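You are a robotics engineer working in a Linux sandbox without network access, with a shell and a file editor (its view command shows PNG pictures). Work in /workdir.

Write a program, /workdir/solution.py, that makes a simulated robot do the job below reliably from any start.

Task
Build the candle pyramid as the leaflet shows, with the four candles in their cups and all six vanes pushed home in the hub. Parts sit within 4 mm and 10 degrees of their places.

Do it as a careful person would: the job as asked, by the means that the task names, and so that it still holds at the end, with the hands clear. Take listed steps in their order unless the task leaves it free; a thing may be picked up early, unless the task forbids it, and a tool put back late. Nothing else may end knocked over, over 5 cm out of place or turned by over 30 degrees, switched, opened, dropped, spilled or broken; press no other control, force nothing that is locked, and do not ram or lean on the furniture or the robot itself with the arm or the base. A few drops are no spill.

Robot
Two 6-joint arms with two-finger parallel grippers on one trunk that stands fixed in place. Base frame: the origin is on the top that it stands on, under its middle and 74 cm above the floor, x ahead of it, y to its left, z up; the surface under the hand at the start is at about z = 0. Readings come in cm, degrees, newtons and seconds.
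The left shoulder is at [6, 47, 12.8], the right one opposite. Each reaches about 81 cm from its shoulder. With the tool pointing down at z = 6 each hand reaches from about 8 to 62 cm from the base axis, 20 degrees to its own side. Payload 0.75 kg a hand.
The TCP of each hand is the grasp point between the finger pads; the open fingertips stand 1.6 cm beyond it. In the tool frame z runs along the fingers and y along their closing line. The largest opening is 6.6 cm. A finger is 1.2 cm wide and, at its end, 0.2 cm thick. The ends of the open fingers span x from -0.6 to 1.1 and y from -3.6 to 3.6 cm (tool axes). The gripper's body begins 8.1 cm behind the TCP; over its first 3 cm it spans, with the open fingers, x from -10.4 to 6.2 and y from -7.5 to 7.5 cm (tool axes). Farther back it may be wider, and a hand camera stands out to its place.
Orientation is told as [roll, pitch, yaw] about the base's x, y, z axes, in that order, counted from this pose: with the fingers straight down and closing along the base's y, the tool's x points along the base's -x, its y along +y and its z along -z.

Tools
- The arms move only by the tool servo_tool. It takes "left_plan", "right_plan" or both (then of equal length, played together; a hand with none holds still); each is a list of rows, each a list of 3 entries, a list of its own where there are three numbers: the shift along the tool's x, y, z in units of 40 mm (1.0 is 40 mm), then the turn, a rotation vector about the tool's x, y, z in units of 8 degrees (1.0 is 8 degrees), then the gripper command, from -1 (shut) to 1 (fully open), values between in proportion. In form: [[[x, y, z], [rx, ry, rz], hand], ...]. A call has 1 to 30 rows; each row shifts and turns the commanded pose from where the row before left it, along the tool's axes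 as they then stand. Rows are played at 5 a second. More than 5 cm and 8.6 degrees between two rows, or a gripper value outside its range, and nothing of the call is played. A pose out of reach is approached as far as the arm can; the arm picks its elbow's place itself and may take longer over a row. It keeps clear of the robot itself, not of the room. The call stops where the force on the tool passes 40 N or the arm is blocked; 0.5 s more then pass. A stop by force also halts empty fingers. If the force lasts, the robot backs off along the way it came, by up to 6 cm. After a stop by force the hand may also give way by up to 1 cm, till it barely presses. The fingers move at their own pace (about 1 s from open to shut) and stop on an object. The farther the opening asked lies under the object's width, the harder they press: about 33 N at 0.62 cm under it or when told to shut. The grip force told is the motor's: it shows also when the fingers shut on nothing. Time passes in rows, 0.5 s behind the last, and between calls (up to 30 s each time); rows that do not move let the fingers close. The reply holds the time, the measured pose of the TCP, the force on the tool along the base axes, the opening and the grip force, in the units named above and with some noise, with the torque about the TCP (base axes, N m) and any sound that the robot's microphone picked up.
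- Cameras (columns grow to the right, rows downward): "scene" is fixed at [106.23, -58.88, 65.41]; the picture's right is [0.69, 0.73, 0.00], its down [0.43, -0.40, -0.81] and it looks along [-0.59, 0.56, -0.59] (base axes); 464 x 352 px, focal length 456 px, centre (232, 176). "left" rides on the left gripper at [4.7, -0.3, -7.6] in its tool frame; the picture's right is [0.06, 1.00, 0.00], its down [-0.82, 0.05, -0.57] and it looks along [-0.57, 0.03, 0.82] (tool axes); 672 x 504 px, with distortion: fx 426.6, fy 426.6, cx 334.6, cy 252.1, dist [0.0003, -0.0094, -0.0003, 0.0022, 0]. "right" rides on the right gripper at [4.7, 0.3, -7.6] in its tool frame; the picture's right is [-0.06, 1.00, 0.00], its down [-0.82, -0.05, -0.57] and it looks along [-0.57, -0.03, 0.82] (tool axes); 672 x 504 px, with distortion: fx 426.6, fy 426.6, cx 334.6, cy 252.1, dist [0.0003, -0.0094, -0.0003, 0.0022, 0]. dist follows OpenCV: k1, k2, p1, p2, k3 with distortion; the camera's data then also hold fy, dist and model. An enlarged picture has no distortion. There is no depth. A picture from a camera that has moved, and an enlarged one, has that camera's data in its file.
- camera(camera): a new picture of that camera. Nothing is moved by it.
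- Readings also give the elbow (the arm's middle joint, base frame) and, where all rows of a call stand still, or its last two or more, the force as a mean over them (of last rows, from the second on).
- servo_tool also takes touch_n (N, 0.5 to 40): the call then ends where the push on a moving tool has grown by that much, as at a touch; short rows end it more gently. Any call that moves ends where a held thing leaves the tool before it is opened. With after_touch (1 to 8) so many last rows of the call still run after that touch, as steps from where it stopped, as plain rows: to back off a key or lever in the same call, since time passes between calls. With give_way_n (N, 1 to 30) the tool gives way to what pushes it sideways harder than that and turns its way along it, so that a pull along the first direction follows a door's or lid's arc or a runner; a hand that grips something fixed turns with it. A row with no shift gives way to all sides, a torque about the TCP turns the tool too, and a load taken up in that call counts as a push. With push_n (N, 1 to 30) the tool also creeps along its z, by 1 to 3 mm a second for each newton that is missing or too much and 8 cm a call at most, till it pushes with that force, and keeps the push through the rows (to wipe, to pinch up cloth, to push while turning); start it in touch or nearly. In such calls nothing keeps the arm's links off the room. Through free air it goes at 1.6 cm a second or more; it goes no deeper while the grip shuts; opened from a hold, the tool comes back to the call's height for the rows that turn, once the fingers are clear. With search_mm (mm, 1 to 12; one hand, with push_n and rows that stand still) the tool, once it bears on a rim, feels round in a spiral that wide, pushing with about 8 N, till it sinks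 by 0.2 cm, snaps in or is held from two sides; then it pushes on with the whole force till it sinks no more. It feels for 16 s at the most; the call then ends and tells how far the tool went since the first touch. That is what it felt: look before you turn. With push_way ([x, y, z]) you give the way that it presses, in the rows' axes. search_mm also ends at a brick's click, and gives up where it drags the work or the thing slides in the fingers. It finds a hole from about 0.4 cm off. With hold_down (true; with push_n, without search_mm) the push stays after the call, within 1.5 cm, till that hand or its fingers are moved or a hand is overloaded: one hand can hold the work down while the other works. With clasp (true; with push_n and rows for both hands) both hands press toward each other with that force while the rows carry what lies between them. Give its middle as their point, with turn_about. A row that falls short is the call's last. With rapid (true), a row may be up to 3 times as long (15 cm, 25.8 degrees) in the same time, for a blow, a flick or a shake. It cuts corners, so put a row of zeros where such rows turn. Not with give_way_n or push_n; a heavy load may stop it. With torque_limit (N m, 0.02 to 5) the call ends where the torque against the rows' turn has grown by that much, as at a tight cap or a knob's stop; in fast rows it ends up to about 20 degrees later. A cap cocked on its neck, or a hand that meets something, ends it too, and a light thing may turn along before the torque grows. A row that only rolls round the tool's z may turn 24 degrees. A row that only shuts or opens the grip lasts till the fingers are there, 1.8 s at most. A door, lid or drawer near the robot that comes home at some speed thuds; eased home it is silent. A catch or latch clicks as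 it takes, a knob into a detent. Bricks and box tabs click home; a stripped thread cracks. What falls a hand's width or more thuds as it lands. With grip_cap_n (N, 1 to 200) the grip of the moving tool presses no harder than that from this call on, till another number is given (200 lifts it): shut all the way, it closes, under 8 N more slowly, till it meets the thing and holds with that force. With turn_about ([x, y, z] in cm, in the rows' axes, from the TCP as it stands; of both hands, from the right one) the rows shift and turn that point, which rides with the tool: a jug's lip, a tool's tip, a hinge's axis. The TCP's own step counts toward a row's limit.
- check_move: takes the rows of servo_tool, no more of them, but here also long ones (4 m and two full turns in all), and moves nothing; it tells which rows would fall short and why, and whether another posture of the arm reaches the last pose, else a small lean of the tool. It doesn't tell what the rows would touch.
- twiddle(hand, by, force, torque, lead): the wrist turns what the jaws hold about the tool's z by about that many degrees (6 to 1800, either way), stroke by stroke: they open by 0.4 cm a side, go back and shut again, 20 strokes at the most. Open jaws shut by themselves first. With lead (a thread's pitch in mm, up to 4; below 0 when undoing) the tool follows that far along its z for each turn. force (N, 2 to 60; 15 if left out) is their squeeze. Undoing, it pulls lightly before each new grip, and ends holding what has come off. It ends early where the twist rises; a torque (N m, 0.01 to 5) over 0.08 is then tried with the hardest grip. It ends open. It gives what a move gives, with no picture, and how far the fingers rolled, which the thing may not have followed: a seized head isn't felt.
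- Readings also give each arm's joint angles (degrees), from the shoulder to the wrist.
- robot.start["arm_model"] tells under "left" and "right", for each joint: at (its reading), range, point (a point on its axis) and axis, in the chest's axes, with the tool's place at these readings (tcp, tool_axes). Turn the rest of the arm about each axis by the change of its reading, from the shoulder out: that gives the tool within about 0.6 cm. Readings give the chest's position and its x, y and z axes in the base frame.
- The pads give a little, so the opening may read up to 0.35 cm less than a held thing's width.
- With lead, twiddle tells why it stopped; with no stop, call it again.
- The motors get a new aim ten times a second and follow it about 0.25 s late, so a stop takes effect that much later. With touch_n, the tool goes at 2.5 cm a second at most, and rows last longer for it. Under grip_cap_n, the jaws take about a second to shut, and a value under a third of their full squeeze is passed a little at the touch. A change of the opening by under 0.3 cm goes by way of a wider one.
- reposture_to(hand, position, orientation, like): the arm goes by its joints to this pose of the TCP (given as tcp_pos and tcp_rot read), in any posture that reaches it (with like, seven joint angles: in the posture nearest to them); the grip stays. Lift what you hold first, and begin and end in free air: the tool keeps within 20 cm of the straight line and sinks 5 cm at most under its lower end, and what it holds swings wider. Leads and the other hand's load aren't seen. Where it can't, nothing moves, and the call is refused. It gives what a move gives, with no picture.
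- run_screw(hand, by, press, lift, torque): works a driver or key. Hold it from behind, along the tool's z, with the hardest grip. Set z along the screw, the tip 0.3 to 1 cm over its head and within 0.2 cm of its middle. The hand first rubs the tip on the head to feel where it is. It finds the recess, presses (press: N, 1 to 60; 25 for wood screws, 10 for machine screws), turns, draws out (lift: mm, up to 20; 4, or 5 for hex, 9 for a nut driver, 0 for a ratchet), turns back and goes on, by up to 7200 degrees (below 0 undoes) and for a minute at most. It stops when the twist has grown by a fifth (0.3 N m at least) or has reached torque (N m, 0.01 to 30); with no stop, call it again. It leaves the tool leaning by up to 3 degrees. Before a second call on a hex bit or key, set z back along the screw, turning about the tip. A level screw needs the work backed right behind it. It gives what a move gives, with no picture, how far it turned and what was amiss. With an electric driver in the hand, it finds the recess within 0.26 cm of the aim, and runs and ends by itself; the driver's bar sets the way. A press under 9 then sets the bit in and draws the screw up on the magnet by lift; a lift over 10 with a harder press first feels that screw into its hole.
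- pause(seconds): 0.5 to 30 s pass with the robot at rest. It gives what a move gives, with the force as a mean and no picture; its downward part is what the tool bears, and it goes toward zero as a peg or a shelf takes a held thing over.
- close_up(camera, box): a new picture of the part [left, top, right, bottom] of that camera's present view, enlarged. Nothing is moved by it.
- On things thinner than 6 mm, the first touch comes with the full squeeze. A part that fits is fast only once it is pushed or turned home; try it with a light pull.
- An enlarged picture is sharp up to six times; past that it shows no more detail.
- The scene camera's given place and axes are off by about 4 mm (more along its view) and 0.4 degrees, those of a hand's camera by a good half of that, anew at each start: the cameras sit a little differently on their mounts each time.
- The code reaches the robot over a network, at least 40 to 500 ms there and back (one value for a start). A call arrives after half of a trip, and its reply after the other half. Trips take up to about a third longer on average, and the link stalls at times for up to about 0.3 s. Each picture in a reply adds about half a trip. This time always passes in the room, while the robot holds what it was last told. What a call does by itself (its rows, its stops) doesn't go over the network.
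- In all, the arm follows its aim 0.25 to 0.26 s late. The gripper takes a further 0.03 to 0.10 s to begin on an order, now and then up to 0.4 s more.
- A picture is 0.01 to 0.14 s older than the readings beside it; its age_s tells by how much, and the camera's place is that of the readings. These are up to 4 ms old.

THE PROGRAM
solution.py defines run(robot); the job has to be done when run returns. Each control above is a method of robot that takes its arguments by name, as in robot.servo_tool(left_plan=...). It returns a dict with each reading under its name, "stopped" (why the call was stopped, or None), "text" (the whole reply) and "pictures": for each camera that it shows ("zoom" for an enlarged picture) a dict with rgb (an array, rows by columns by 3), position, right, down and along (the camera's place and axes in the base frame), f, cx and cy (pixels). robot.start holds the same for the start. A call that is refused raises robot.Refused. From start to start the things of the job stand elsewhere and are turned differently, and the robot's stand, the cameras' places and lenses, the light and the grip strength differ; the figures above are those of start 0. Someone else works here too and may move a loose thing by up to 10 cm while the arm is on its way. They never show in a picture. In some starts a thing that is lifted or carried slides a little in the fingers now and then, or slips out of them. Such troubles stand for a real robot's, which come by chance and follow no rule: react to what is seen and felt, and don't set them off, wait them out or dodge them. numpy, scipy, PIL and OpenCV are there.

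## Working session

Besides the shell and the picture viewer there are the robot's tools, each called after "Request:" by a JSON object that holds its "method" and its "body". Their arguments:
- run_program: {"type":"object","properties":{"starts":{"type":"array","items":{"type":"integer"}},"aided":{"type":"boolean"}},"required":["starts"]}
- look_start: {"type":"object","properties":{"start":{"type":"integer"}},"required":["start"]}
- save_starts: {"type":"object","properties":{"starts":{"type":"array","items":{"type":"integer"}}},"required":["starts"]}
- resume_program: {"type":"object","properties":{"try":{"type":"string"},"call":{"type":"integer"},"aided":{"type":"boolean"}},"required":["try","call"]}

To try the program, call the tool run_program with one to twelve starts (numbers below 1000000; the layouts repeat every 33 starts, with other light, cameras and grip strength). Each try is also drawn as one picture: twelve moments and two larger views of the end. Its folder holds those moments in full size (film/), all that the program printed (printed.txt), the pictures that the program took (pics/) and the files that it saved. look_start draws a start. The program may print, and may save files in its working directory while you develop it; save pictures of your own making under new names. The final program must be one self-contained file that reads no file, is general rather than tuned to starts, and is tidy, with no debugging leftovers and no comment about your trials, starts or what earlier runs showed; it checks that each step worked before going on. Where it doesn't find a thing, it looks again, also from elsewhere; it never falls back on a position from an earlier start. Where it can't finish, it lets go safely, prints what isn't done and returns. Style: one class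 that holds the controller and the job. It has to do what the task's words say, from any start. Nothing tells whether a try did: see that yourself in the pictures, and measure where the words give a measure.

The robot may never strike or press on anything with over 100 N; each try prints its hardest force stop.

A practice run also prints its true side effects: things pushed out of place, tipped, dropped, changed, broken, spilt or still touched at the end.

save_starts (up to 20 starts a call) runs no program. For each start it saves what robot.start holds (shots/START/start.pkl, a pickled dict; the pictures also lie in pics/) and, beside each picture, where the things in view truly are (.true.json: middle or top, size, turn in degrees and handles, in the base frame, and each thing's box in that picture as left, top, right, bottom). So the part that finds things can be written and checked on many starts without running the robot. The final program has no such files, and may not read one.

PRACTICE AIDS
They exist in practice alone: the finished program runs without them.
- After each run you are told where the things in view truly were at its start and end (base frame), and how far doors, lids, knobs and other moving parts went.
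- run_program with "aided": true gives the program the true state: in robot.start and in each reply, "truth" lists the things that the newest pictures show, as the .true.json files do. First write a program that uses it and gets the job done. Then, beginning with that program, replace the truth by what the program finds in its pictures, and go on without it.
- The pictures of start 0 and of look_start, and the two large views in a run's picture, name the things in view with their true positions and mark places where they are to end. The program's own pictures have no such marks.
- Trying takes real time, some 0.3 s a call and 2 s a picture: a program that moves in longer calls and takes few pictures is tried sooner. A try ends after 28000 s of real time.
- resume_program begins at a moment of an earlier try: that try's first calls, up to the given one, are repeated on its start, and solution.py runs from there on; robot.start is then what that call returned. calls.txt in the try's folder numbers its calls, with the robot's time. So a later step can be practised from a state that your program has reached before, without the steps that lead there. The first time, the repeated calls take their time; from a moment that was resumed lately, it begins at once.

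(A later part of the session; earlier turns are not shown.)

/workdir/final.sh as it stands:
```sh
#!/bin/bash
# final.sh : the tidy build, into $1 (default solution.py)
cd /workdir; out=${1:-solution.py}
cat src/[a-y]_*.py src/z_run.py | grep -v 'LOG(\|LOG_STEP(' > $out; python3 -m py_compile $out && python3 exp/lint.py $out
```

```bash
cd /workdir; ./final.sh /tmp/final.py; cat src/a_geom.py src/a_kin.py
```

```text
unused globals ['run']
unused methods Record []
unused methods Trouble []
unused methods PyramidBuilder []
unused fields ['outline', 'edge']
aim default never changed: roll
bore default never changed: sides
arm_solids default never changed: q
2530 lines; long: [(422, 129), (615, 126), (844, 140), (1342, 126), (1492, 126), (1624, 126), (1688, 127), (1759, 128), (1863, 126), (2091, 132), (2138, 131), (2293, 129), (2318, 128)]
"""Builds the candle pyramid of the leaflet with two soft arms and three cameras.

Lengths are in cm, angles in degrees unless a name says otherwise. A pose is a 4 x 4 matrix.
"""
import heapq
from functools import lru_cache
from itertools import chain, islice, product, takewhile
from types import SimpleNamespace

import cv2
import numpy as np

cv2.setNumThreads(1)
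norm = np.linalg.norm
EX, EY, EZ = np.eye(3)


class Record(SimpleNamespace):
    """Named values, told apart by identity."""
    __eq__, __ne__, __hash__ = object.__eq__, object.__ne__, object.__hash__


# ---------------------------------------------------------------- poses

def turn(axis, degrees):
    return cv2.Rodrigues(np.asarray(axis, float) * np.radians(degrees))[0]


def pose(rotation=None, place=(0, 0, 0)):
    T = np.eye(4)
    if rotation is not None:
        T[:3, :3] = rotation
    T[:3, 3] = place
    return T


def shift(x=0., y=0., z=0.):
    return pose(None, (x, y, z))


def spin(axis, degrees):
    return pose(turn(axis, degrees))


def inverse(T):
    return pose(T[:3, :3].T, -T[:3, :3].T @ T[:3, 3])


def carry(T, points):
    return np.asarray(points, float) @ T[:3, :3].T + T[:3, 3]


def rotation_vector(R):
    """In radians."""
    return cv2.Rodrigues(np.ascontiguousarray(R[:3, :3]))[0].ravel()


def nudge(twist):
    """The pose of a small shift (cm) and turn (radians)."""
    return pose(cv2.Rodrigues(np.asarray(twist[3:], float))[0], twist[:3])


def offset(A, B):
    """The nudge that leads from one pose to another."""
    step = inverse(A) @ B
    return np.r_[step[:3, 3], rotation_vector(step)]


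def unit(v):
    return v / np.maximum(norm(v, axis=-1, keepdims=True), 1e-12)


def cross(a, b):
    return a[..., [1, 2, 0]] * b[..., [2, 0, 1]] - a[..., [2, 0, 1]] * b[..., [1, 2, 0]]


def twists(T):
    """Maps a small shift and turn in T's own axes to a twist about the base's origin."""
    R = T[:3, :3]
    A = np.zeros((6, 6))
    A[:3, :3] = A[3:, 3:] = R
    A[:3, 3:] = cross(T[:3, 3], R.T).T
    return A


def spread(shifts, turns):
    """The covariance of shifts and turns with these standard deviations."""
    return np.diag(np.r_[np.broadcast_to(shifts, 3), np.radians(np.broadcast_to(turns, 3))] ** 2)


def angle_between(a, b):
    return float(np.degrees(np.arccos(np.clip(unit(a) @ unit(b), -1, 1))))


def tilt(a, b):
    """The least turn that brings one direction onto another."""
    return turn(unit(cross(a, b)), angle_between(a, b))


def heading(v):
    return float(np.degrees(np.arctan2(v[1], v[0])))


def wrap(degrees, period=360.):
    return (degrees + period / 2) % period - period / 2


def aim(azimuth, pitch, roll=0.):
    """Tool axes for fingers that point to this azimuth, this far below level; at roll 0 the camera is below."""
    return turn(EZ, azimuth) @ turn(EY, 90 + pitch) @ turn(EZ, roll)


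# ---------------------------------------------------------------- solids

PALE, RED, BRASS, WAX, DARK, WHITE, GREEN, BLACK, BOARD = range(9)
UNSEEN = -1


def loft(rings, material, at=None, creases=True, caps=(True, True), turned=False):
    """A solid through a stack of counter-clockwise rings: its edges, faces, convex slices and bounding box."""
    rings, at = np.asarray(rings, float), np.eye(4) if at is None else at
    low, high = rings.min((0, 1)), rings.max((0, 1))
    half = (high - low) / 2
    box = inverse(at @ shift(*(low + half))), np.r_[0, 0, half[2], half[0]] if turned else np.r_[half, 0]
    rings = carry(at, rings)
    count, sides = rings.shape[:2]
    following = np.roll(rings, -1, 1)
    walls = cross(following[1:] - rings[:-1], rings[1:] - following[:-1])
    areas = norm(walls, axis=2) / 2
    walls = unit(walls)
    ups = unit(cross(rings, following).sum(1))
    around = np.concatenate([np.tile(-ups[:1, None], (1, sides, 1)), walls, np.tile(ups[-1:, None], (1, sides, 1))])
    used = slice(0 if caps[0] else 1, count if caps[1] else count - 1)
    edges = np.concatenate([
        np.stack([rings, following, around[:-1], around[1:]], 2)[used].reshape(-1, 4, 3),
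        np.stack([rings[:-1], rings[1:], np.roll(walls, 1, 1), walls], 2).transpose(1, 0, 2, 3).reshape(-1, 4, 3)])
    sharp = creases & ((edges[:, 2] * edges[:, 3]).sum(1) < 0.83)
    faces = [(np.stack([rings[:-1], following[:-1], following[1:], rings[1:]], 2).reshape(-1, 4, 3),
              walls.reshape(-1, 3), areas.ravel())]
    for end, sign in ((0, -1), (-1, 1)):
        if caps[end]:
            middle = np.tile(rings[end].mean(0), (sides, 1))
            faces.append((np.stack([rings[end], following[end], middle, middle], 1), np.tile(sign * ups[end], (sides, 1)),
                          norm(cross(rings[end] - middle, following[end] - middle), axis=1) / 2))
    slices = []
    for k in range(count - 1):
        if (rings[k + 1].mean(0) - rings[k].mean(0)) @ ups[k] > 0.02:
            pick = np.linspace(0, sides, 12, endpoint=False).astype(int)
            normals = np.concatenate([walls[k, pick], [-ups[k], ups[k + 1]]])
            through = np.concatenate([rings[k, pick], [rings[k, 0], rings[k + 1, 0]]])
            corners = rings[k:k + 2].reshape(-1, 3)
            slices.append((normals, (normals * through).sum(1), corners.mean(0),
                           norm(corners - corners.mean(0), axis=1).max()))
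    return Record(edges=edges, sharp=sharp, faces=[np.concatenate(f) for f in zip(*faces)], slices=slices,
                  material=material, corners=rings.reshape(-1, 3), boxes=[box])


def lathe(profile, material, at=None, sides=24, **options):
    """A turned solid; the profile's (radius, height) pairs run up its outside and down into a bore."""
    angles = np.arange(sides) * 2 * np.pi / sides
    rings = np.array([np.stack([r * np.cos(angles), r * np.sin(angles), np.full(sides, z)], 1) for r, z in profile])
    return loft(rings, material, at, turned=True, **options)


def rectangle(x0, x1, y0, y1, z):
    return [(x0, y0, z), (x1, y0, z), (x1, y1, z), (x0, y1, z)]


def block(xs, ys, zs, material, at=None, bevel=0.):
    if bevel:
        (x0, x1), (y0, y1), b = xs, ys, bevel
        rings = [[(x0 + b + i, y0 + i, z), (x1 - b - i, y0 + i, z), (x1 - i, y0 + b + i, z), (x1 - i, y1 - b - i, z),
                  (x1 - b - i, y1 - i, z), (x0 + b + i, y1 - i, z), (x0 + i, y1 - b - i, z), (x0 + i, y0 + b + i, z)]
                 for z, i in ((zs[0], b), (zs[0] + b, 0), (zs[1] - b, 0), (zs[1], b))]
    else:
        rings = [rectangle(*xs, *ys, z) for z in zs]
    return loft(rings, material, at, creases=not bevel)


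def bore(profile, at=None, sides=24):
    """The rims of a hole in a face, from its mouth inward."""
    (r, z), (_, depth) = profile[0], profile[-1]
    solid = lathe([(r + .05, z)] + profile + [(profile[-1][0], depth - .1)], UNSEEN, at, sides, caps=(False, False))
    rims = len(profile) * sides
    solid.edges, solid.sharp = solid.edges[:rims], np.ones(rims, bool)
    return solid


def shape(solids, dots=260):
    """Joins solids into a model: edges to fit, coloured dots on its skin, slices that hide things."""
    quads, normals, areas = (np.concatenate([s.faces[k] for s in solids]) for k in range(3))
    materials = np.concatenate([np.full(len(s.faces[2]), s.material) for s in solids])
    share = areas * (materials != UNSEEN) * np.where(np.isin(materials, (RED, GREEN)), 3, 1)
    random = np.random.default_rng(0)
    pick = np.searchsorted(np.cumsum(share), (np.arange(dots) + .5) / dots * share.sum())
    a, b = random.uniform(.12, .88, (2, dots, 1))
    q = quads[pick]
    slices = [np.array(column) for column in zip(*[piece for s in solids for piece in s.slices])]
    corners = np.concatenate([s.corners for s in solids])
    middle = (corners.min(0) + corners.max(0)) / 2
    frames, sizes = (np.array(column) for column in zip(*[b for s in solids if s.material != UNSEEN for b in s.boxes]))
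    return Record(edges=np.concatenate([s.edges for s in solids]), sharp=np.concatenate([s.sharp for s in solids]),
                  edge_material=np.concatenate([np.full(len(s.edges), s.material) for s in solids]),
                  dots=(q[:, 0] * (1 - a) + q[:, 1] * a) * (1 - b * b) + (q[:, 3] * (1 - a) + q[:, 2] * a) * b * b,
                  dot_normals=normals[pick], dot_material=materials[pick], corners=corners,
                  planes=slices[0], levels=slices[1], centres=slices[2], radii=slices[3],
                  box_frames=frames, box_sizes=sizes, middle=middle, radius=norm(corners - middle, axis=1).max())


def joined(placed):
    """One model to fit, made of (model, pose) pairs."""
    def both(points, normals):
        return [np.concatenate([carry(T, points(m)) for m, T in placed]),
                np.concatenate([normals(m) @ T[:3, :3].T for m, T in placed])]
    model = gather_slices(placed, everything=True)
    model.edges = np.concatenate(both(lambda m: m.edges[:, :2], lambda m: m.edges[:, 2:]), 1)
    model.dots, model.dot_normals = both(lambda m: m.dots, lambda m: m.dot_normals)
    for name in ('sharp', 'edge_material', 'dot_material'):
        setattr(model, name, np.concatenate([getattr(m, name) for m, _ in placed]))
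    model.corners = np.concatenate([carry(T, m.corners) for m, T in placed])
    model.middle = model.corners.mean(0)
    model.radius = norm(model.corners - model.middle, axis=1).max()
    return model


def boxes(placed):
    """The rounded boxes that bound (model, pose) pairs."""
    frames = np.concatenate([m.box_frames @ inverse(T) for m, T in placed])
    sizes = np.concatenate([m.box_sizes for m, _ in placed])
    middles = -np.einsum('nji,nj->ni', frames[:, :3, :3], frames[:, :3, 3])
    halves = np.einsum('nji,nj->ni', np.abs(frames[:, :3, :3]), sizes[:, :3] + sizes[:, 3:] * (1, 1, 0))
    return Record(frames=frames, sizes=sizes, lows=middles - halves, highs=middles + halves)


def box_distances(frames, sizes, points):
    """How far each point is from each rounded box; below zero inside it."""
    local = np.abs(frames[:, :3, :3] @ points.T + frames[:, :3, 3:]) - sizes[:, :3, None]
    x, y, z = local[:, 0], local[:, 1], local[:, 2]
    flat = np.sqrt(np.maximum(x, 0) ** 2 + np.maximum(y, 0) ** 2) + np.minimum(np.maximum(x, y), 0) - sizes[:, 3:]
    return np.sqrt(np.maximum(flat, 0) ** 2 + np.maximum(z, 0) ** 2) + np.minimum(np.maximum(flat, z), 0)


def distances(bounds, points, far=5.):
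    """How far each point is from the nearest box, up to far."""
    low, high = points.min(0) - far, points.max(0) + far
    near = ((bounds.lows < high) & (bounds.highs > low)).all(1)
    return box_distances(bounds.frames[near], bounds.sizes[near], points).min(0, initial=far)


# ---------------------------------------------------------------- the arm's joints

UPPER_ARM, ELBOW_OFFSET, FOREARM, HAND_LENGTH = 30., 5.955, 30., 19.97
JOINT_LOW = np.array([-130, -70, 23, -140, 12, -168.])
JOINT_HIGH = np.array([130, 66, 150, 140, 120, 168.])
JOINT_COMFORT = np.array([10, 8, 25, 20, 22, 12.])
FRICTION = np.array([.13, .63, .42, .15, .17, .2])  # how far a moving joint trails its command
SAG = np.array([0, .5, .48, 0, .15, 0])
JOINT_AXES = (2, 1, 1, 2, 1, 2)
JOINT_OFFSETS = np.array([(0, 0, 0), (0, 0, 0), (ELBOW_OFFSET, 0, UPPER_ARM), (0, 0, FOREARM), (0, 0, 0), (0, 0, 0)])


def joint_frames(shoulder, q):
    """The frames after each of the six joints and the tool's, for one posture or a stack of them."""
    q = np.radians(q)
    frames, T = [], shift(*shoulder)
    for k, (axis, offset) in enumerate(zip(JOINT_AXES, JOINT_OFFSETS)):
        a, b = (axis + 1) % 3, (axis + 2) % 3
        step = np.tile(shift(*offset), q.shape[:-1] + (1, 1))
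        step[..., a, a] = step[..., b, b] = np.cos(q[..., k])
        step[..., b, a] = np.sin(q[..., k])
        step[..., a, b] = -step[..., b, a]
        T = T @ step
        frames.append(T)
    return frames + [T @ shift(z=HAND_LENGTH)]


def tool_pose(shoulder, q):
    return joint_frames(shoulder, q)[-1]


def joint_twists(frames):
    """The tool's twist for one radian of each joint, as columns."""
    axes = np.array([T[:3, axis] for T, axis in zip(frames, JOINT_AXES)])
    return np.concatenate([cross(np.array([T[:3, 3] for T in frames[:6]]), axes), axes], 1).T


def joint_angles(shoulder, T):
    """The joints for one tool pose or a stack of them, elbow up and wrist bent down; NaN out of reach."""
    x, y, z = np.moveaxis(T[..., :3, 3] - HAND_LENGTH * T[..., :3, 2] - shoulder, -1, 0)
    upper, reach = np.hypot(UPPER_ARM, ELBOW_OFFSET), np.sqrt(x * x + y * y + z * z)
    reach = np.where((reach > 12) & (reach < upper + FOREARM), reach, np.nan)
    lean = np.arctan2(ELBOW_OFFSET, UPPER_ARM)
    waist = np.arctan2(y, x)
    lift = np.arctan2(np.hypot(x, y), z) - lean - np.arccos((reach ** 2 + upper ** 2 - FOREARM ** 2) / (2 * upper * reach))
    elbow = lean + np.arccos((reach ** 2 - upper ** 2 - FOREARM ** 2) / (2 * upper * FOREARM))
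    c1, s1, c2, s2 = (f(angle)[..., None] for angle in (waist, lift + elbow) for f in (np.cos, np.sin))
    ahead, side = c1 * T[..., 0, :3] + s1 * T[..., 1, :3], c1 * T[..., 1, :3] - s1 * T[..., 0, :3]
    under, along = c2 * ahead - s2 * T[..., 2, :3], s2 * ahead + c2 * T[..., 2, :3]
    roll, twist = np.arctan2(side[..., 2], under[..., 2]), np.arctan2(along[..., 1], -along[..., 0])
    return np.degrees(np.stack([waist, lift, elbow, roll, np.arccos(np.clip(along[..., 2], -1, 1)), twist], -1))


def strain(q):
    """How awkward postures are: near full stretch, a straight wrist or a joint's end. Infinite beyond those."""
    room = np.minimum(q - JOINT_LOW, JOINT_HIGH - q)
    cost = (np.maximum(1 - room / JOINT_COMFORT, 0) ** 2).sum(-1) * 3 + (q[..., 3] / 90) ** 2 + (q[..., 5] / 250) ** 2
    return np.where((room > 0).all(-1), cost, np.inf)


def lag(q, way):
    """How far joints that have moved this way rest from their commands: below for weight, behind for friction."""
    lever = np.sin(np.radians(q[1] + 11)) * np.eye(6)[1]
    return SAG + .88 * lever - way * (FRICTION + .3 * lever)


def travel(change):
    """About how far the hand's parts go with a change of the joints."""
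    return norm(np.radians(change) * (60, 60, 45, 16, 22, 12))


def read_pose(reply, hand):
    roll, pitch, yaw = reply[hand + '_tcp_rot']
    return pose(turn(EZ, yaw) @ turn(EY, pitch) @ turn(EX, roll) @ np.diag([-1., 1, -1]), reply[hand + '_tcp_pos'])


def told_turn(T):
    """Roll, pitch and yaw as the readings tell them."""
    R = T[:3, :3] @ np.diag([-1., 1, -1])
    return [heading((R[2, 2], R[2, 1])), float(np.degrees(-np.arcsin(R[2, 0]))), heading(R[:, 0])]


def read_joints(reply, hand):
    """The six joint angles, the left arm's counted the same way round as the right arm's."""
    mirror = -1 if hand == 'left' else 1
    return np.array(reply[hand + '_joint angles'], float)[[0, 1, 3, 4, 5, 6]] * [mirror, 1, 1, mirror, 1, mirror]
```

```bash
cd /workdir; cat src/b_view.py src/c_fit.py
```

```text
# ---------------------------------------------------------------- pictures

def project(view, points):
    """Pixels and depths of points given in the camera's axes."""
    depth = np.maximum(points[..., 2], .5)
    x, y = points[..., 0] / depth, points[..., 1] / depth
    if view.dist is not None:
        k1, k2, p1, p2, k3 = view.dist
        r2 = np.minimum(x * x + y * y, 1.5)
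        radial = 1 + r2 * (k1 + r2 * (k2 + r2 * k3))
        x, y = (x * radial + 2 * p1 * x * y + p2 * (r2 + 2 * x * x), y * radial + p1 * (r2 + 2 * y * y) + 2 * p2 * x * y)
    return np.stack([view.cx + view.f * x, view.cy + view.fy * y], -1)


def picture_pose(picture):
    u, _, vt = np.linalg.svd(np.array([picture['right'], picture['down'], picture['along']], float).T)
    return pose(u @ vt, picture['position'])


def make_view(picture):
    """A picture with its lens, brightened if it is underexposed."""
    rgb = np.ascontiguousarray(picture['rgb'][..., :3])
    gain = float(np.clip(185 / (np.percentile(rgb[::4, ::4].max(2), 96) + 1), 1, 8))
    rgb = cv2.convertScaleAbs(rgb, alpha=gain)
    return Record(rgb=rgb, size=np.array(rgb.shape[1::-1]), f=picture['f'], fy=picture.get('fy', picture['f']),
                  cx=picture['cx'] - .5, cy=picture['cy'] - .5, dist=picture.get('dist'), cast=(0., 0.))


def sight_lines(view, pixels):
    return unit(np.c_[(pixels - (view.cx, view.cy)) / (view.f, view.fy), np.ones(len(pixels))])


def inside(view, pixels, margin=0.):
    return ((pixels >= margin) & (pixels <= view.size - 1 - margin)).all(-1)


def gather_slices(placed, everything=False):
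    """The convex slices of (model, pose) pairs in a camera's axes, but for those that the camera is in."""
    planes = [m.planes @ T[:3, :3].T for m, T in placed]
    levels = np.concatenate([m.levels + p @ T[:3, 3] for (m, T), p in zip(placed, planes)])
    keep = (levels < 0).any(1) | everything
    return Record(planes=np.concatenate(planes)[keep], levels=levels[keep],
                  centres=np.concatenate([carry(T, m.centres) for m, T in placed])[keep],
                  radii=np.concatenate([m.radii for m, _ in placed])[keep])


def hidden(points, slices):
    """Which points a camera at the origin cannot see for the slices."""
    reach = norm(points, axis=1)
    rays = points / reach[:, None]
    along = rays @ slices.centres.T
    near = ((slices.centres ** 2).sum(1) - along ** 2 < slices.radii ** 2) & (along - slices.radii < reach[:, None])
    ray, piece = np.nonzero(near)
    rate = (slices.planes[piece] @ rays[ray, :, None])[..., 0]
    meet = (slices.levels[piece] - .012) / np.where(np.abs(rate) < 1e-9, 1e-9, rate)
    enter = np.where(rate < 0, meet, 0).max(1, initial=0)
    leave = np.minimum(np.where(rate >= 0, meet, np.inf).min(1, initial=np.inf), reach[ray] - .03)
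    out = np.zeros(len(points), bool)
    out[ray[enter < leave]] = True
    return out


def edge_points(view, model, T, slices, most=220, spacing=3.):
    """Evenly spread points on the visible edges of a model whose pose in the camera's axes is T."""
    eye = inverse(T)[:3, 3]
    edges = model.edges
    sight = unit(eye - edges[:, 0])
    facing = (edges[:, 2:] * sight[:, None]).sum(2)
    outline = (facing[:, 0] > 0) != (facing[:, 1] > 0)
    index = np.nonzero(outline | (model.sharp & (facing.min(1) > .12)))[0]
    ends = carry(T, edges[index, :2])
    pixels = project(view, ends)
    seen = (ends[..., 2].min(1) > 1) & (pixels.max(1) > 0).all(1) & (pixels.min(1) < view.size).all(1)
    length = np.minimum(norm(pixels[:, 1] - pixels[:, 0], axis=1), view.size[0]) * seen
    total = np.cumsum(length)
    count = int(min(most, total[-1] / spacing)) if len(total) else 0
    if count < 1:
        return None
    marks = (np.arange(count) + .5) / count * total[-1]
    k = np.searchsorted(total, marks)
    part = ((total[k] - marks) / length[k])[:, None]
    points = ends[k, 0] * part + ends[k, 1] * (1 - part)
    keep = inside(view, project(view, points), 2)
    possible = keep.sum()
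    if slices is not None:
        keep[keep] = ~hidden(points[keep], slices)
    if not keep.any():
        return None
    k, points, part = k[keep], points[keep], part[keep]
    way = unit(pixels[k, 1] - pixels[k, 0])
    normals = np.stack([way[:, 1], -way[:, 0]], 1)
    edge = index[k]
    outward = project(view, points + .02 * (edges[edge, 2] + edges[edge, 3]) @ T[:3, :3].T) - project(view, points)
    normals *= np.where((outward * normals).sum(1) < 0, -1, 1)[:, None]
    return Record(local=carry(inverse(T), points), normals=normals, outline=outline[edge], edge=edge, part=part,
                  material=model.edge_material[edge], step=total[-1] / count, share=len(k) / max(possible, 1))


def pixel_rates(view, points):
    """How pixels move with a small shift and turn of their points, all in the camera's axes: n x 2 x 6."""
    x, y, z = points.T
    zero, x, y = np.zeros_like(z), x / z, y / z
    return view.f * np.stack([np.stack([1 / z, zero, -x / z, -x * y, 1 + x * x, -y], 1),
                              np.stack([zero, 1 / z, -y / z, -1 - y * y, x * y, x], 1)], 1)


def edge_profiles(view, pixels, normals, reach):
    """Colour contrast across each edge point, at every half pixel up to reach on both sides."""
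    offsets = np.arange(-2 * reach - 2, 2 * reach + 3) / 2
    along = np.stack([-normals[:, 1], normals[:, 0]], 1)
    spots = (pixels[:, None, None] + offsets[None, None, :, None] * normals[:, None, None]
             + np.array([-1.2, 0, 1.2])[None, :, None, None] * along[:, None, None]).astype(np.float32)
    colours = cv2.remap(view.tone, spots.reshape(-1, len(offsets), 2), None, cv2.INTER_LINEAR,
                        borderMode=cv2.BORDER_REPLICATE).reshape(len(pixels), 3, len(offsets), 3).mean(1)
    return offsets[1:-1], norm(colours[:, 2:] - colours[:, :-2], axis=2)


def edge_peaks(offsets, contrast):
    """Places and strengths of the contrast's peaks; strength 0 where there is none."""
    before, here, after = contrast[:, :-2], contrast[:, 1:-1], contrast[:, 2:]
    peak = (here > before) & (here >= after)
    places = offsets[1:-1] + .25 * (after - before) / np.where(peak, 2 * here - before - after, np.inf)
    return places, here * peak


def tone_of(rgb):
    """The picture in channels in which a change of hue counts for more than a shadow."""
    root = np.sqrt(cv2.GaussianBlur(rgb, (0, 0), .6).astype(np.float32) + 8)
    return cv2.transform(root, np.array([[.33, .33, .33], [1, -1, 0], [.4, .4, -.8]], np.float32))


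def tints(rgb):
    """How much redder than green, and how much greener than blue, as logarithms."""
    logs = np.log(rgb.astype(np.float32) + 6)
    return logs[..., 0] - logs[..., 1], logs[..., 1] - logs[..., 2]


# For each material the soft limits of its hue, its saturation (the board's is 0.55) and its brightness.
ANY = -999, -998, 998, 999
COLOURS = {PALE: ((-25, 0, 32, 42), (.03, .1, .4, .62), (30, 70, 998, 999)),
           RED: ((54, 68, 105, 125), (.25, .5, 998, 999), (12, 30, 998, 999)),
           BRASS: ((-10, 5, 30, 42), (.62, .9, 998, 999), ANY),
           WAX: ((-8, 3, 26, 34), (.75, 1.05, 998, 999), (30, 60, 998, 999)),
           DARK: ((33, 41, 64, 115), (.12, .27, .95, 1.25), (20, 45, 998, 999)),
           WHITE: (ANY, (-2, -1, .13, .26), (80, 140, 998, 999)),
           GREEN: ((-110, -80, -22, -8), (.2, .45, 998, 999), (10, 25, 998, 999)),
           BLACK: (ANY, ANY, (-2, -1, 55, 95)),
           BOARD: ((12, 21, 32, 40), (.33, .48, .8, 1.05), (30, 70, 998, 999))}
COLOUR_TABLES = [np.array([np.interp(steps, COLOURS[m][k], (0, 1, 1, 0)) for m in sorted(COLOURS)], np.float32).T
                 for k, steps in enumerate((np.arange(-180, 181), np.arange(361) / 100, np.arange(256)))]
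BOARD_TINTS = np.array([.25, .5])
TELLING = np.array([.35, 1, .5, 1, 1, .7, 1, 1, 1])


def material_chances(view, materials=slice(None)):
    rgb = cv2.GaussianBlur(view.rgb, (0, 0), .7)
    red, yellow = tints(rgb)
    red, yellow = red - view.cast[0], yellow - view.cast[1]
    steps = np.degrees(np.arctan2(red, yellow)) + 180, np.minimum(np.hypot(red, yellow) * 100, 360), rgb.max(2)
    hue, saturation, brightness = (t[:, materials][s.astype(np.int32)] for t, s in zip(COLOUR_TABLES, steps))
    return hue * saturation * brightness


def window(view, pixels, margin, scale=1.):
    """The part of a view round these pixels, made ready for fitting; None if next to nothing is left."""
    low = np.clip(pixels.min(0) - margin, 0, view.size).astype(int)
    high = np.clip(pixels.max(0) + margin, 0, view.size).astype(int)
    size = ((high - low) * scale).astype(int)
    if size.min() < 20:
        return None
    rgb = cv2.resize(view.rgb[low[1]:high[1], low[0]:high[0]], tuple(size), interpolation=cv2.INTER_AREA)
    kx, ky = size / (high - low)
    return Record(rgb=rgb, size=size, f=view.f * kx, fy=view.fy * ky, cx=(view.cx + .5 - low[0]) * kx - .5,
                  cy=(view.cy + .5 - low[1]) * ky - .5, dist=view.dist, cast=view.cast, tone=tone_of(rgb), maps={})


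def enlarged(view, zoom):
    return Record(rgb=cv2.resize(view.rgb, None, fx=zoom, fy=zoom), size=view.size * zoom, f=view.f * zoom,
                  fy=view.fy * zoom, cx=(view.cx + .5) * zoom - .5, cy=(view.cy + .5) * zoom - .5, dist=None,
                  cast=view.cast)


def paste(view, tile):
    """Copies a sharper view of the same camera into a view, at that view's exposure."""
    k = view.f / tile.f
    move = np.array([[k, 0, view.cx - k * tile.cx], [0, k, view.cy - k * tile.cy]])
    rgb = cv2.warpAffine(tile.rgb, move, tuple(view.size), borderMode=cv2.BORDER_REPLICATE)
    (left, top), (right, bottom) = np.maximum(np.round([move @ (-.5, -.5, 1), move @ (*(tile.size - .5), 1)] + np.array(.5)), 0).astype(int)
    old, new = view.rgb[top:bottom, left:right], rgb[top:bottom, left:right]
    light = [cv2.blur(part.astype(np.float32) + 10, (61, 61)) for part in (old, new)]
    old[:] = np.clip(new * light[0] / light[1], 0, 255)


# ---------------------------------------------------------------- fitting models to a picture

FINEST = 26.  # pixels for each cm; sharper pictures are shrunk to this
JITTER = np.array([(x, y) for x in np.linspace(-5, 5, 5) for y in np.linspace(-5, 5, 5)])[:, None]


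def clue_maps(view, level):
    """Edge direction and material maps of the picture shrunk by 2 ** level, as rows of one table."""
    if level not in view.maps:
        if level == 0:
            gx, gy = (cv2.Sobel(view.tone, cv2.CV_32F, a, 1 - a, scale=.25) for a in (1, 0))
            total = np.ones((1, 3), np.float32)
            xx, yy, xy = (cv2.transform(a * b, total) for a, b in ((gx, gx), (gy, gy), (gx, gy)))
            scale = 1 / (xx + yy + .25)
            sharp = np.dstack([(xx - yy) * scale, 2 * xy * scale, material_chances(view)])
        else:
            clue_maps(view, level - 1)
            finer = view.maps[level - 1][0]
            sharp = finer[:-1:2] + finer[1::2]
            sharp = (sharp[:, :-1:2] + sharp[:, 1::2]) / 4
            sharp[..., :2] *= 1.35
        view.maps[level] = sharp, cv2.GaussianBlur(sharp, (5, 5), .9)
    return view.maps[level][1]


def look_up(view, level, pixels, channels):
    table = clue_maps(view, level)
    height, width, depth = table.shape
    cells = ((pixels + .5) * .5 ** level).astype(np.int32)
    within = (pixels[..., 0] >= 0) & (pixels[..., 1] >= 0) & (cells[..., 0] < width) & (cells[..., 1] < height)
    index = (cells[..., 1] * width + cells[..., 0]) * depth * within
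    return [table.ravel()[index + c] * within for c in channels]


def skin_dots(view, model, T, slices, most=90):
    """Visible dots on a model's skin, in the camera's axes, with their materials."""
    points = carry(T, model.dots)
    keep = ((model.dot_normals @ T[:3, :3].T * unit(points)).sum(1) < -.3) & (points[:, 2] > 1)
    keep &= inside(view, project(view, points))
    keep[keep] = ~hidden(points[keep], slices)
    index = np.nonzero(keep)[0]
    index = index[np.linspace(0, len(index) - 1, min(most, len(index))).astype(int)]
    return points[index], model.dot_material[index]


def clue_score(view, level, edge_pixels, normals, dot_pixels, materials):
    """How well outlines and colours agree with the picture; leading axes count the guesses."""
    score = 0.
    if normals.shape[-2]:
        a, b = look_up(view, level, edge_pixels, (0, 1))
        score = (a * (normals[..., 0] ** 2 - normals[..., 1] ** 2) + b * 2 * normals[..., 0] * normals[..., 1]).mean(-1)
    if len(materials):
        weight = TELLING[materials]
        score = score + look_up(view, level, dot_pixels, (2 + materials,))[0] @ weight / weight.sum()
    return score


def clues(view, model, T, slices, edge_count, dot_count):
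    """Edge points with their normals and skin dots with their materials, in the camera's axes."""
    edges = edge_points(view, model, T, slices, edge_count, 2.)
    return edges and (carry(T, edges.local), edges.normals, *skin_dots(view, model, T, slices, dot_count))


def sweep(view, model, T, root, slices, random):
    """Searches widely for a model near T; root's columns span its likely errors, as twists in its own axes.

    Returns a few distinct answers, in units of these columns."""
    seen, width = clues(view, model, T, slices, 170, 80), root.shape[1]
    if seen is None:
        return []
    points, normals, dots, materials = seen
    pixels, rates = project(view, points), pixel_rates(view, points) @ twists(T) @ root
    dots, dot_rates = project(view, dots), pixel_rates(view, dots) @ twists(T) @ root
    _, sway, modes = np.linalg.svd(rates.reshape(-1, width) / np.sqrt(len(pixels)), full_matrices=False)
    modes, sway = modes[sway > .6][:8], sway[sway > .6][:8]
    if not len(sway) or sway[0] < 1.5:
        return []
    start = np.concatenate([pixels, dots]).astype(np.float32)
    moves = (np.concatenate([rates, dot_rates]) @ modes.T).reshape(-1, len(sway)).T.astype(np.float32)
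    normals = normals.astype(np.float32)

    def score(guesses, level):
        at = start + (guesses.astype(np.float32) @ moves).reshape(len(guesses), -1, 2)
        return (clue_score(view, level, at[:, :len(pixels)], normals, at[:, len(pixels):], materials)
                - .012 * (guesses ** 2).sum(1))

    size = np.sqrt(pixels.var(0).sum())
    top = int(np.clip(np.log2(min(sway[0] / 2.5, size / 4) + .1), 0, 4))
    count = int(np.clip(np.prod(np.maximum(1, 2.5 * sway / 2 ** top)) * 20, 200, 2500))
    guesses = random.normal(size=(count, len(sway))) * 1.35
    guesses[0] = 0
    families = None
    for level in range(top, -1, -1):
        step = np.minimum(2. ** level / sway, .6)
        if families is None:
            families = distinct(guesses[np.argsort(-score(guesses, level))[:200]], sway, 2.5 * 2 ** level, 10)
        for scale in (1.1, .6):
            tries = families[:, None] + random.normal(size=(len(families), 36, len(sway))) * step * scale
            tries[:, 0] = families
            values = score(tries.reshape(-1, len(sway)), level).reshape(len(families), -1)
            best = np.take_along_axis(tries, np.argsort(-values, 1)[:, :4, None], 1)
            families = (best * np.array([.4, .3, .2, .1])[:, None]).sum(1)
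        values = score(families, level)
        families = distinct(families[np.argsort(-values)][:(values > values.max() - .25).sum()], sway, 2.5, 7)
    return list(families[:3] @ modes)


def distinct(guesses, sway, apart, most):
    kept = [guesses[0]]
    for guess in guesses[1:]:
        if len(kept) < most and norm((np.array(kept) - guess) * sway, axis=1).min() > apart:
            kept.append(guess)
    return np.array(kept)


def edge_matches(view, model, T, slices, reach):
    """The picture's edges next to a model's: for each point its offsets, strengths and rate of change."""
    edges = edge_points(view, model, T, slices)
    if edges is None:
        return None
    points = carry(T, edges.local)
    edges.places, strength = edge_peaks(*edge_profiles(view, project(view, points), edges.normals, reach))
    edges.strength = np.maximum(strength - .15, 0) / (strength + .6)
    edges.rates = (edges.normals[:, None] @ pixel_rates(view, points))[:, 0]
    return edges


def pick_edges(edges, expected, slack):
    """For each point the offset of the likeliest edge near the expected one, and a weight for it."""
    fit = edges.strength / (1 + ((edges.places - expected[:, None]) / slack) ** 2) ** 2
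    best = fit.argmax(1)[:, None]
    return np.take_along_axis(edges.places, best, 1)[:, 0], np.take_along_axis(fit, best, 1)[:, 0]


def refine(view, model, T, root, start, slices):
    """Draws a model onto the nearest edges, from start (in units of root's columns) on, and rates the outcome."""
    z = start.copy()
    for reach, slack in ((5, 2.5), (3, 1.3), (2, .8)):
        U = T @ nudge(root @ z)
        edges = edge_matches(view, model, U, slices(U), reach)
        if edges is None:
            return None
        rates, step = edges.rates @ twists(U) @ root, np.zeros_like(z)
        for _ in range(3):
            offsets, support = pick_edges(edges, rates @ step, slack)
            weighted = rates.T * support * min(edges.step / 8, 1) * 9 / (1 + slack)
            step = np.linalg.solve(weighted @ rates + np.eye(len(z)), weighted @ offsets - z)
        z += step
    U = T @ nudge(root @ z)
    dots, materials = skin_dots(view, model, U, slices(U))
    colour = clue_score(view, 0, np.zeros((0, 2)), np.zeros((0, 2)), project(view, dots), materials)
    found = np.minimum(pick_edges(edges, rates @ step, 2.)[1] / .3, 1)
    slight = .1 * len(found) * np.eye(len(z))
    possible = np.linalg.inv(np.linalg.cholesky(rates.T @ rates + slight))
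    weakest = np.linalg.eigvalsh(possible @ ((rates.T * found) @ rates + found.mean() * slight) @ possible.T)[0]
    return Record(z=z, pose=U, certainty=weighted @ rates, share=edges.share, parts=(found.mean(), weakest, colour),
                  length=len(found) * edges.step * U[2, 3] / view.f,
                  score=float(.45 * found.mean() + .3 * weakest + .25 * colour))


def fit(view, model, T, root, slices, random):
    """The best fit of a model that is expected at T in the camera's axes; None where it cannot be seen."""
    corners = carry(T, model.corners[::max(1, len(model.corners) // 60)])
    corners = corners[corners[:, 2] > 1]
    if not len(corners):
        return None
    sway = np.sqrt(((pixel_rates(view, corners) @ twists(T) @ root) ** 2).sum((1, 2)).mean())
    scale = min(1., FINEST * np.median(corners[:, 2]) / view.f)
    part = window(view, project(view, corners), 3 * sway + 16 / scale, scale)
    if part is None:
        return None
    starts = sweep(part, model, T, root, slices(T), random)
    if len(starts) < 2:
        starts.append(np.zeros(root.shape[1]))
    fits = [refine(part, model, T, root, z, slices) for z in starts]
    best = max(filter(None, fits), key=lambda f: f.score - .004 * f.z @ f.z, default=None)
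    if best:
        best.sway = sway * scale
    return best


def fit_noise(view, points, T):
    """What a fit to these points of a model cannot be better than, for blurred edges and a model that is not quite
    true; worst in depth."""
    middle, radius = points.mean(0), max(1.6 * np.sqrt(points.var(0).sum()), .8)
    sight = middle - inverse(T)[:3, 3]
    blur = .008 + .2 * max(norm(sight) / view.f, 1 / FINEST)
    across = np.eye(3) - np.outer(unit(sight), unit(sight))
    noise = spread(blur, np.degrees(1.5 * blur / radius))
    noise[:3, :3] += np.outer(sight, sight) * (1.5 * blur / radius) ** 2
    noise[3:, 3:] += across * (2 * blur * np.sqrt(norm(sight) / radius) / radius) ** 2
    axes = twists(shift(*middle))
    return axes @ noise @ axes.T


def colour_spots(view, material, size):
    """The middles of patches of a material that are about size pixels wide, the clearest first."""
    chance = cv2.GaussianBlur(material_chances(view, [material])[..., 0], (0, 0), max(size / 3.2, .8))
    reach = 2 * int(max(size * .6, 2)) + 1
    rows, columns = np.nonzero((chance == cv2.dilate(chance, np.ones((reach, reach), np.uint8))) & (chance > .28))
    spots = np.c_[columns, rows][np.argsort(-chance[rows, columns])]
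    return spots[np.sort(np.unique(spots // (reach // 2), axis=0, return_index=True)[1])].astype(float)


def rough_score(view, model, T):
    """How well a rough pose (camera's axes) agrees with the picture, and that pose moved onto it."""
    seen = clues(view, model, T, gather_slices([(model, T)]), 70, 50)
    if not seen or len(seen[0]) < 12:
        return 0., T
    points, normals, dots, materials = seen
    scores = clue_score(view, 1, project(view, points) + JITTER, normals, project(view, dots) + JITTER, materials)
    return scores.max() * min(1, len(points) / 30), shift(*JITTER[scores.argmax(), 0] * T[2, 3] / view.f) @ T
```

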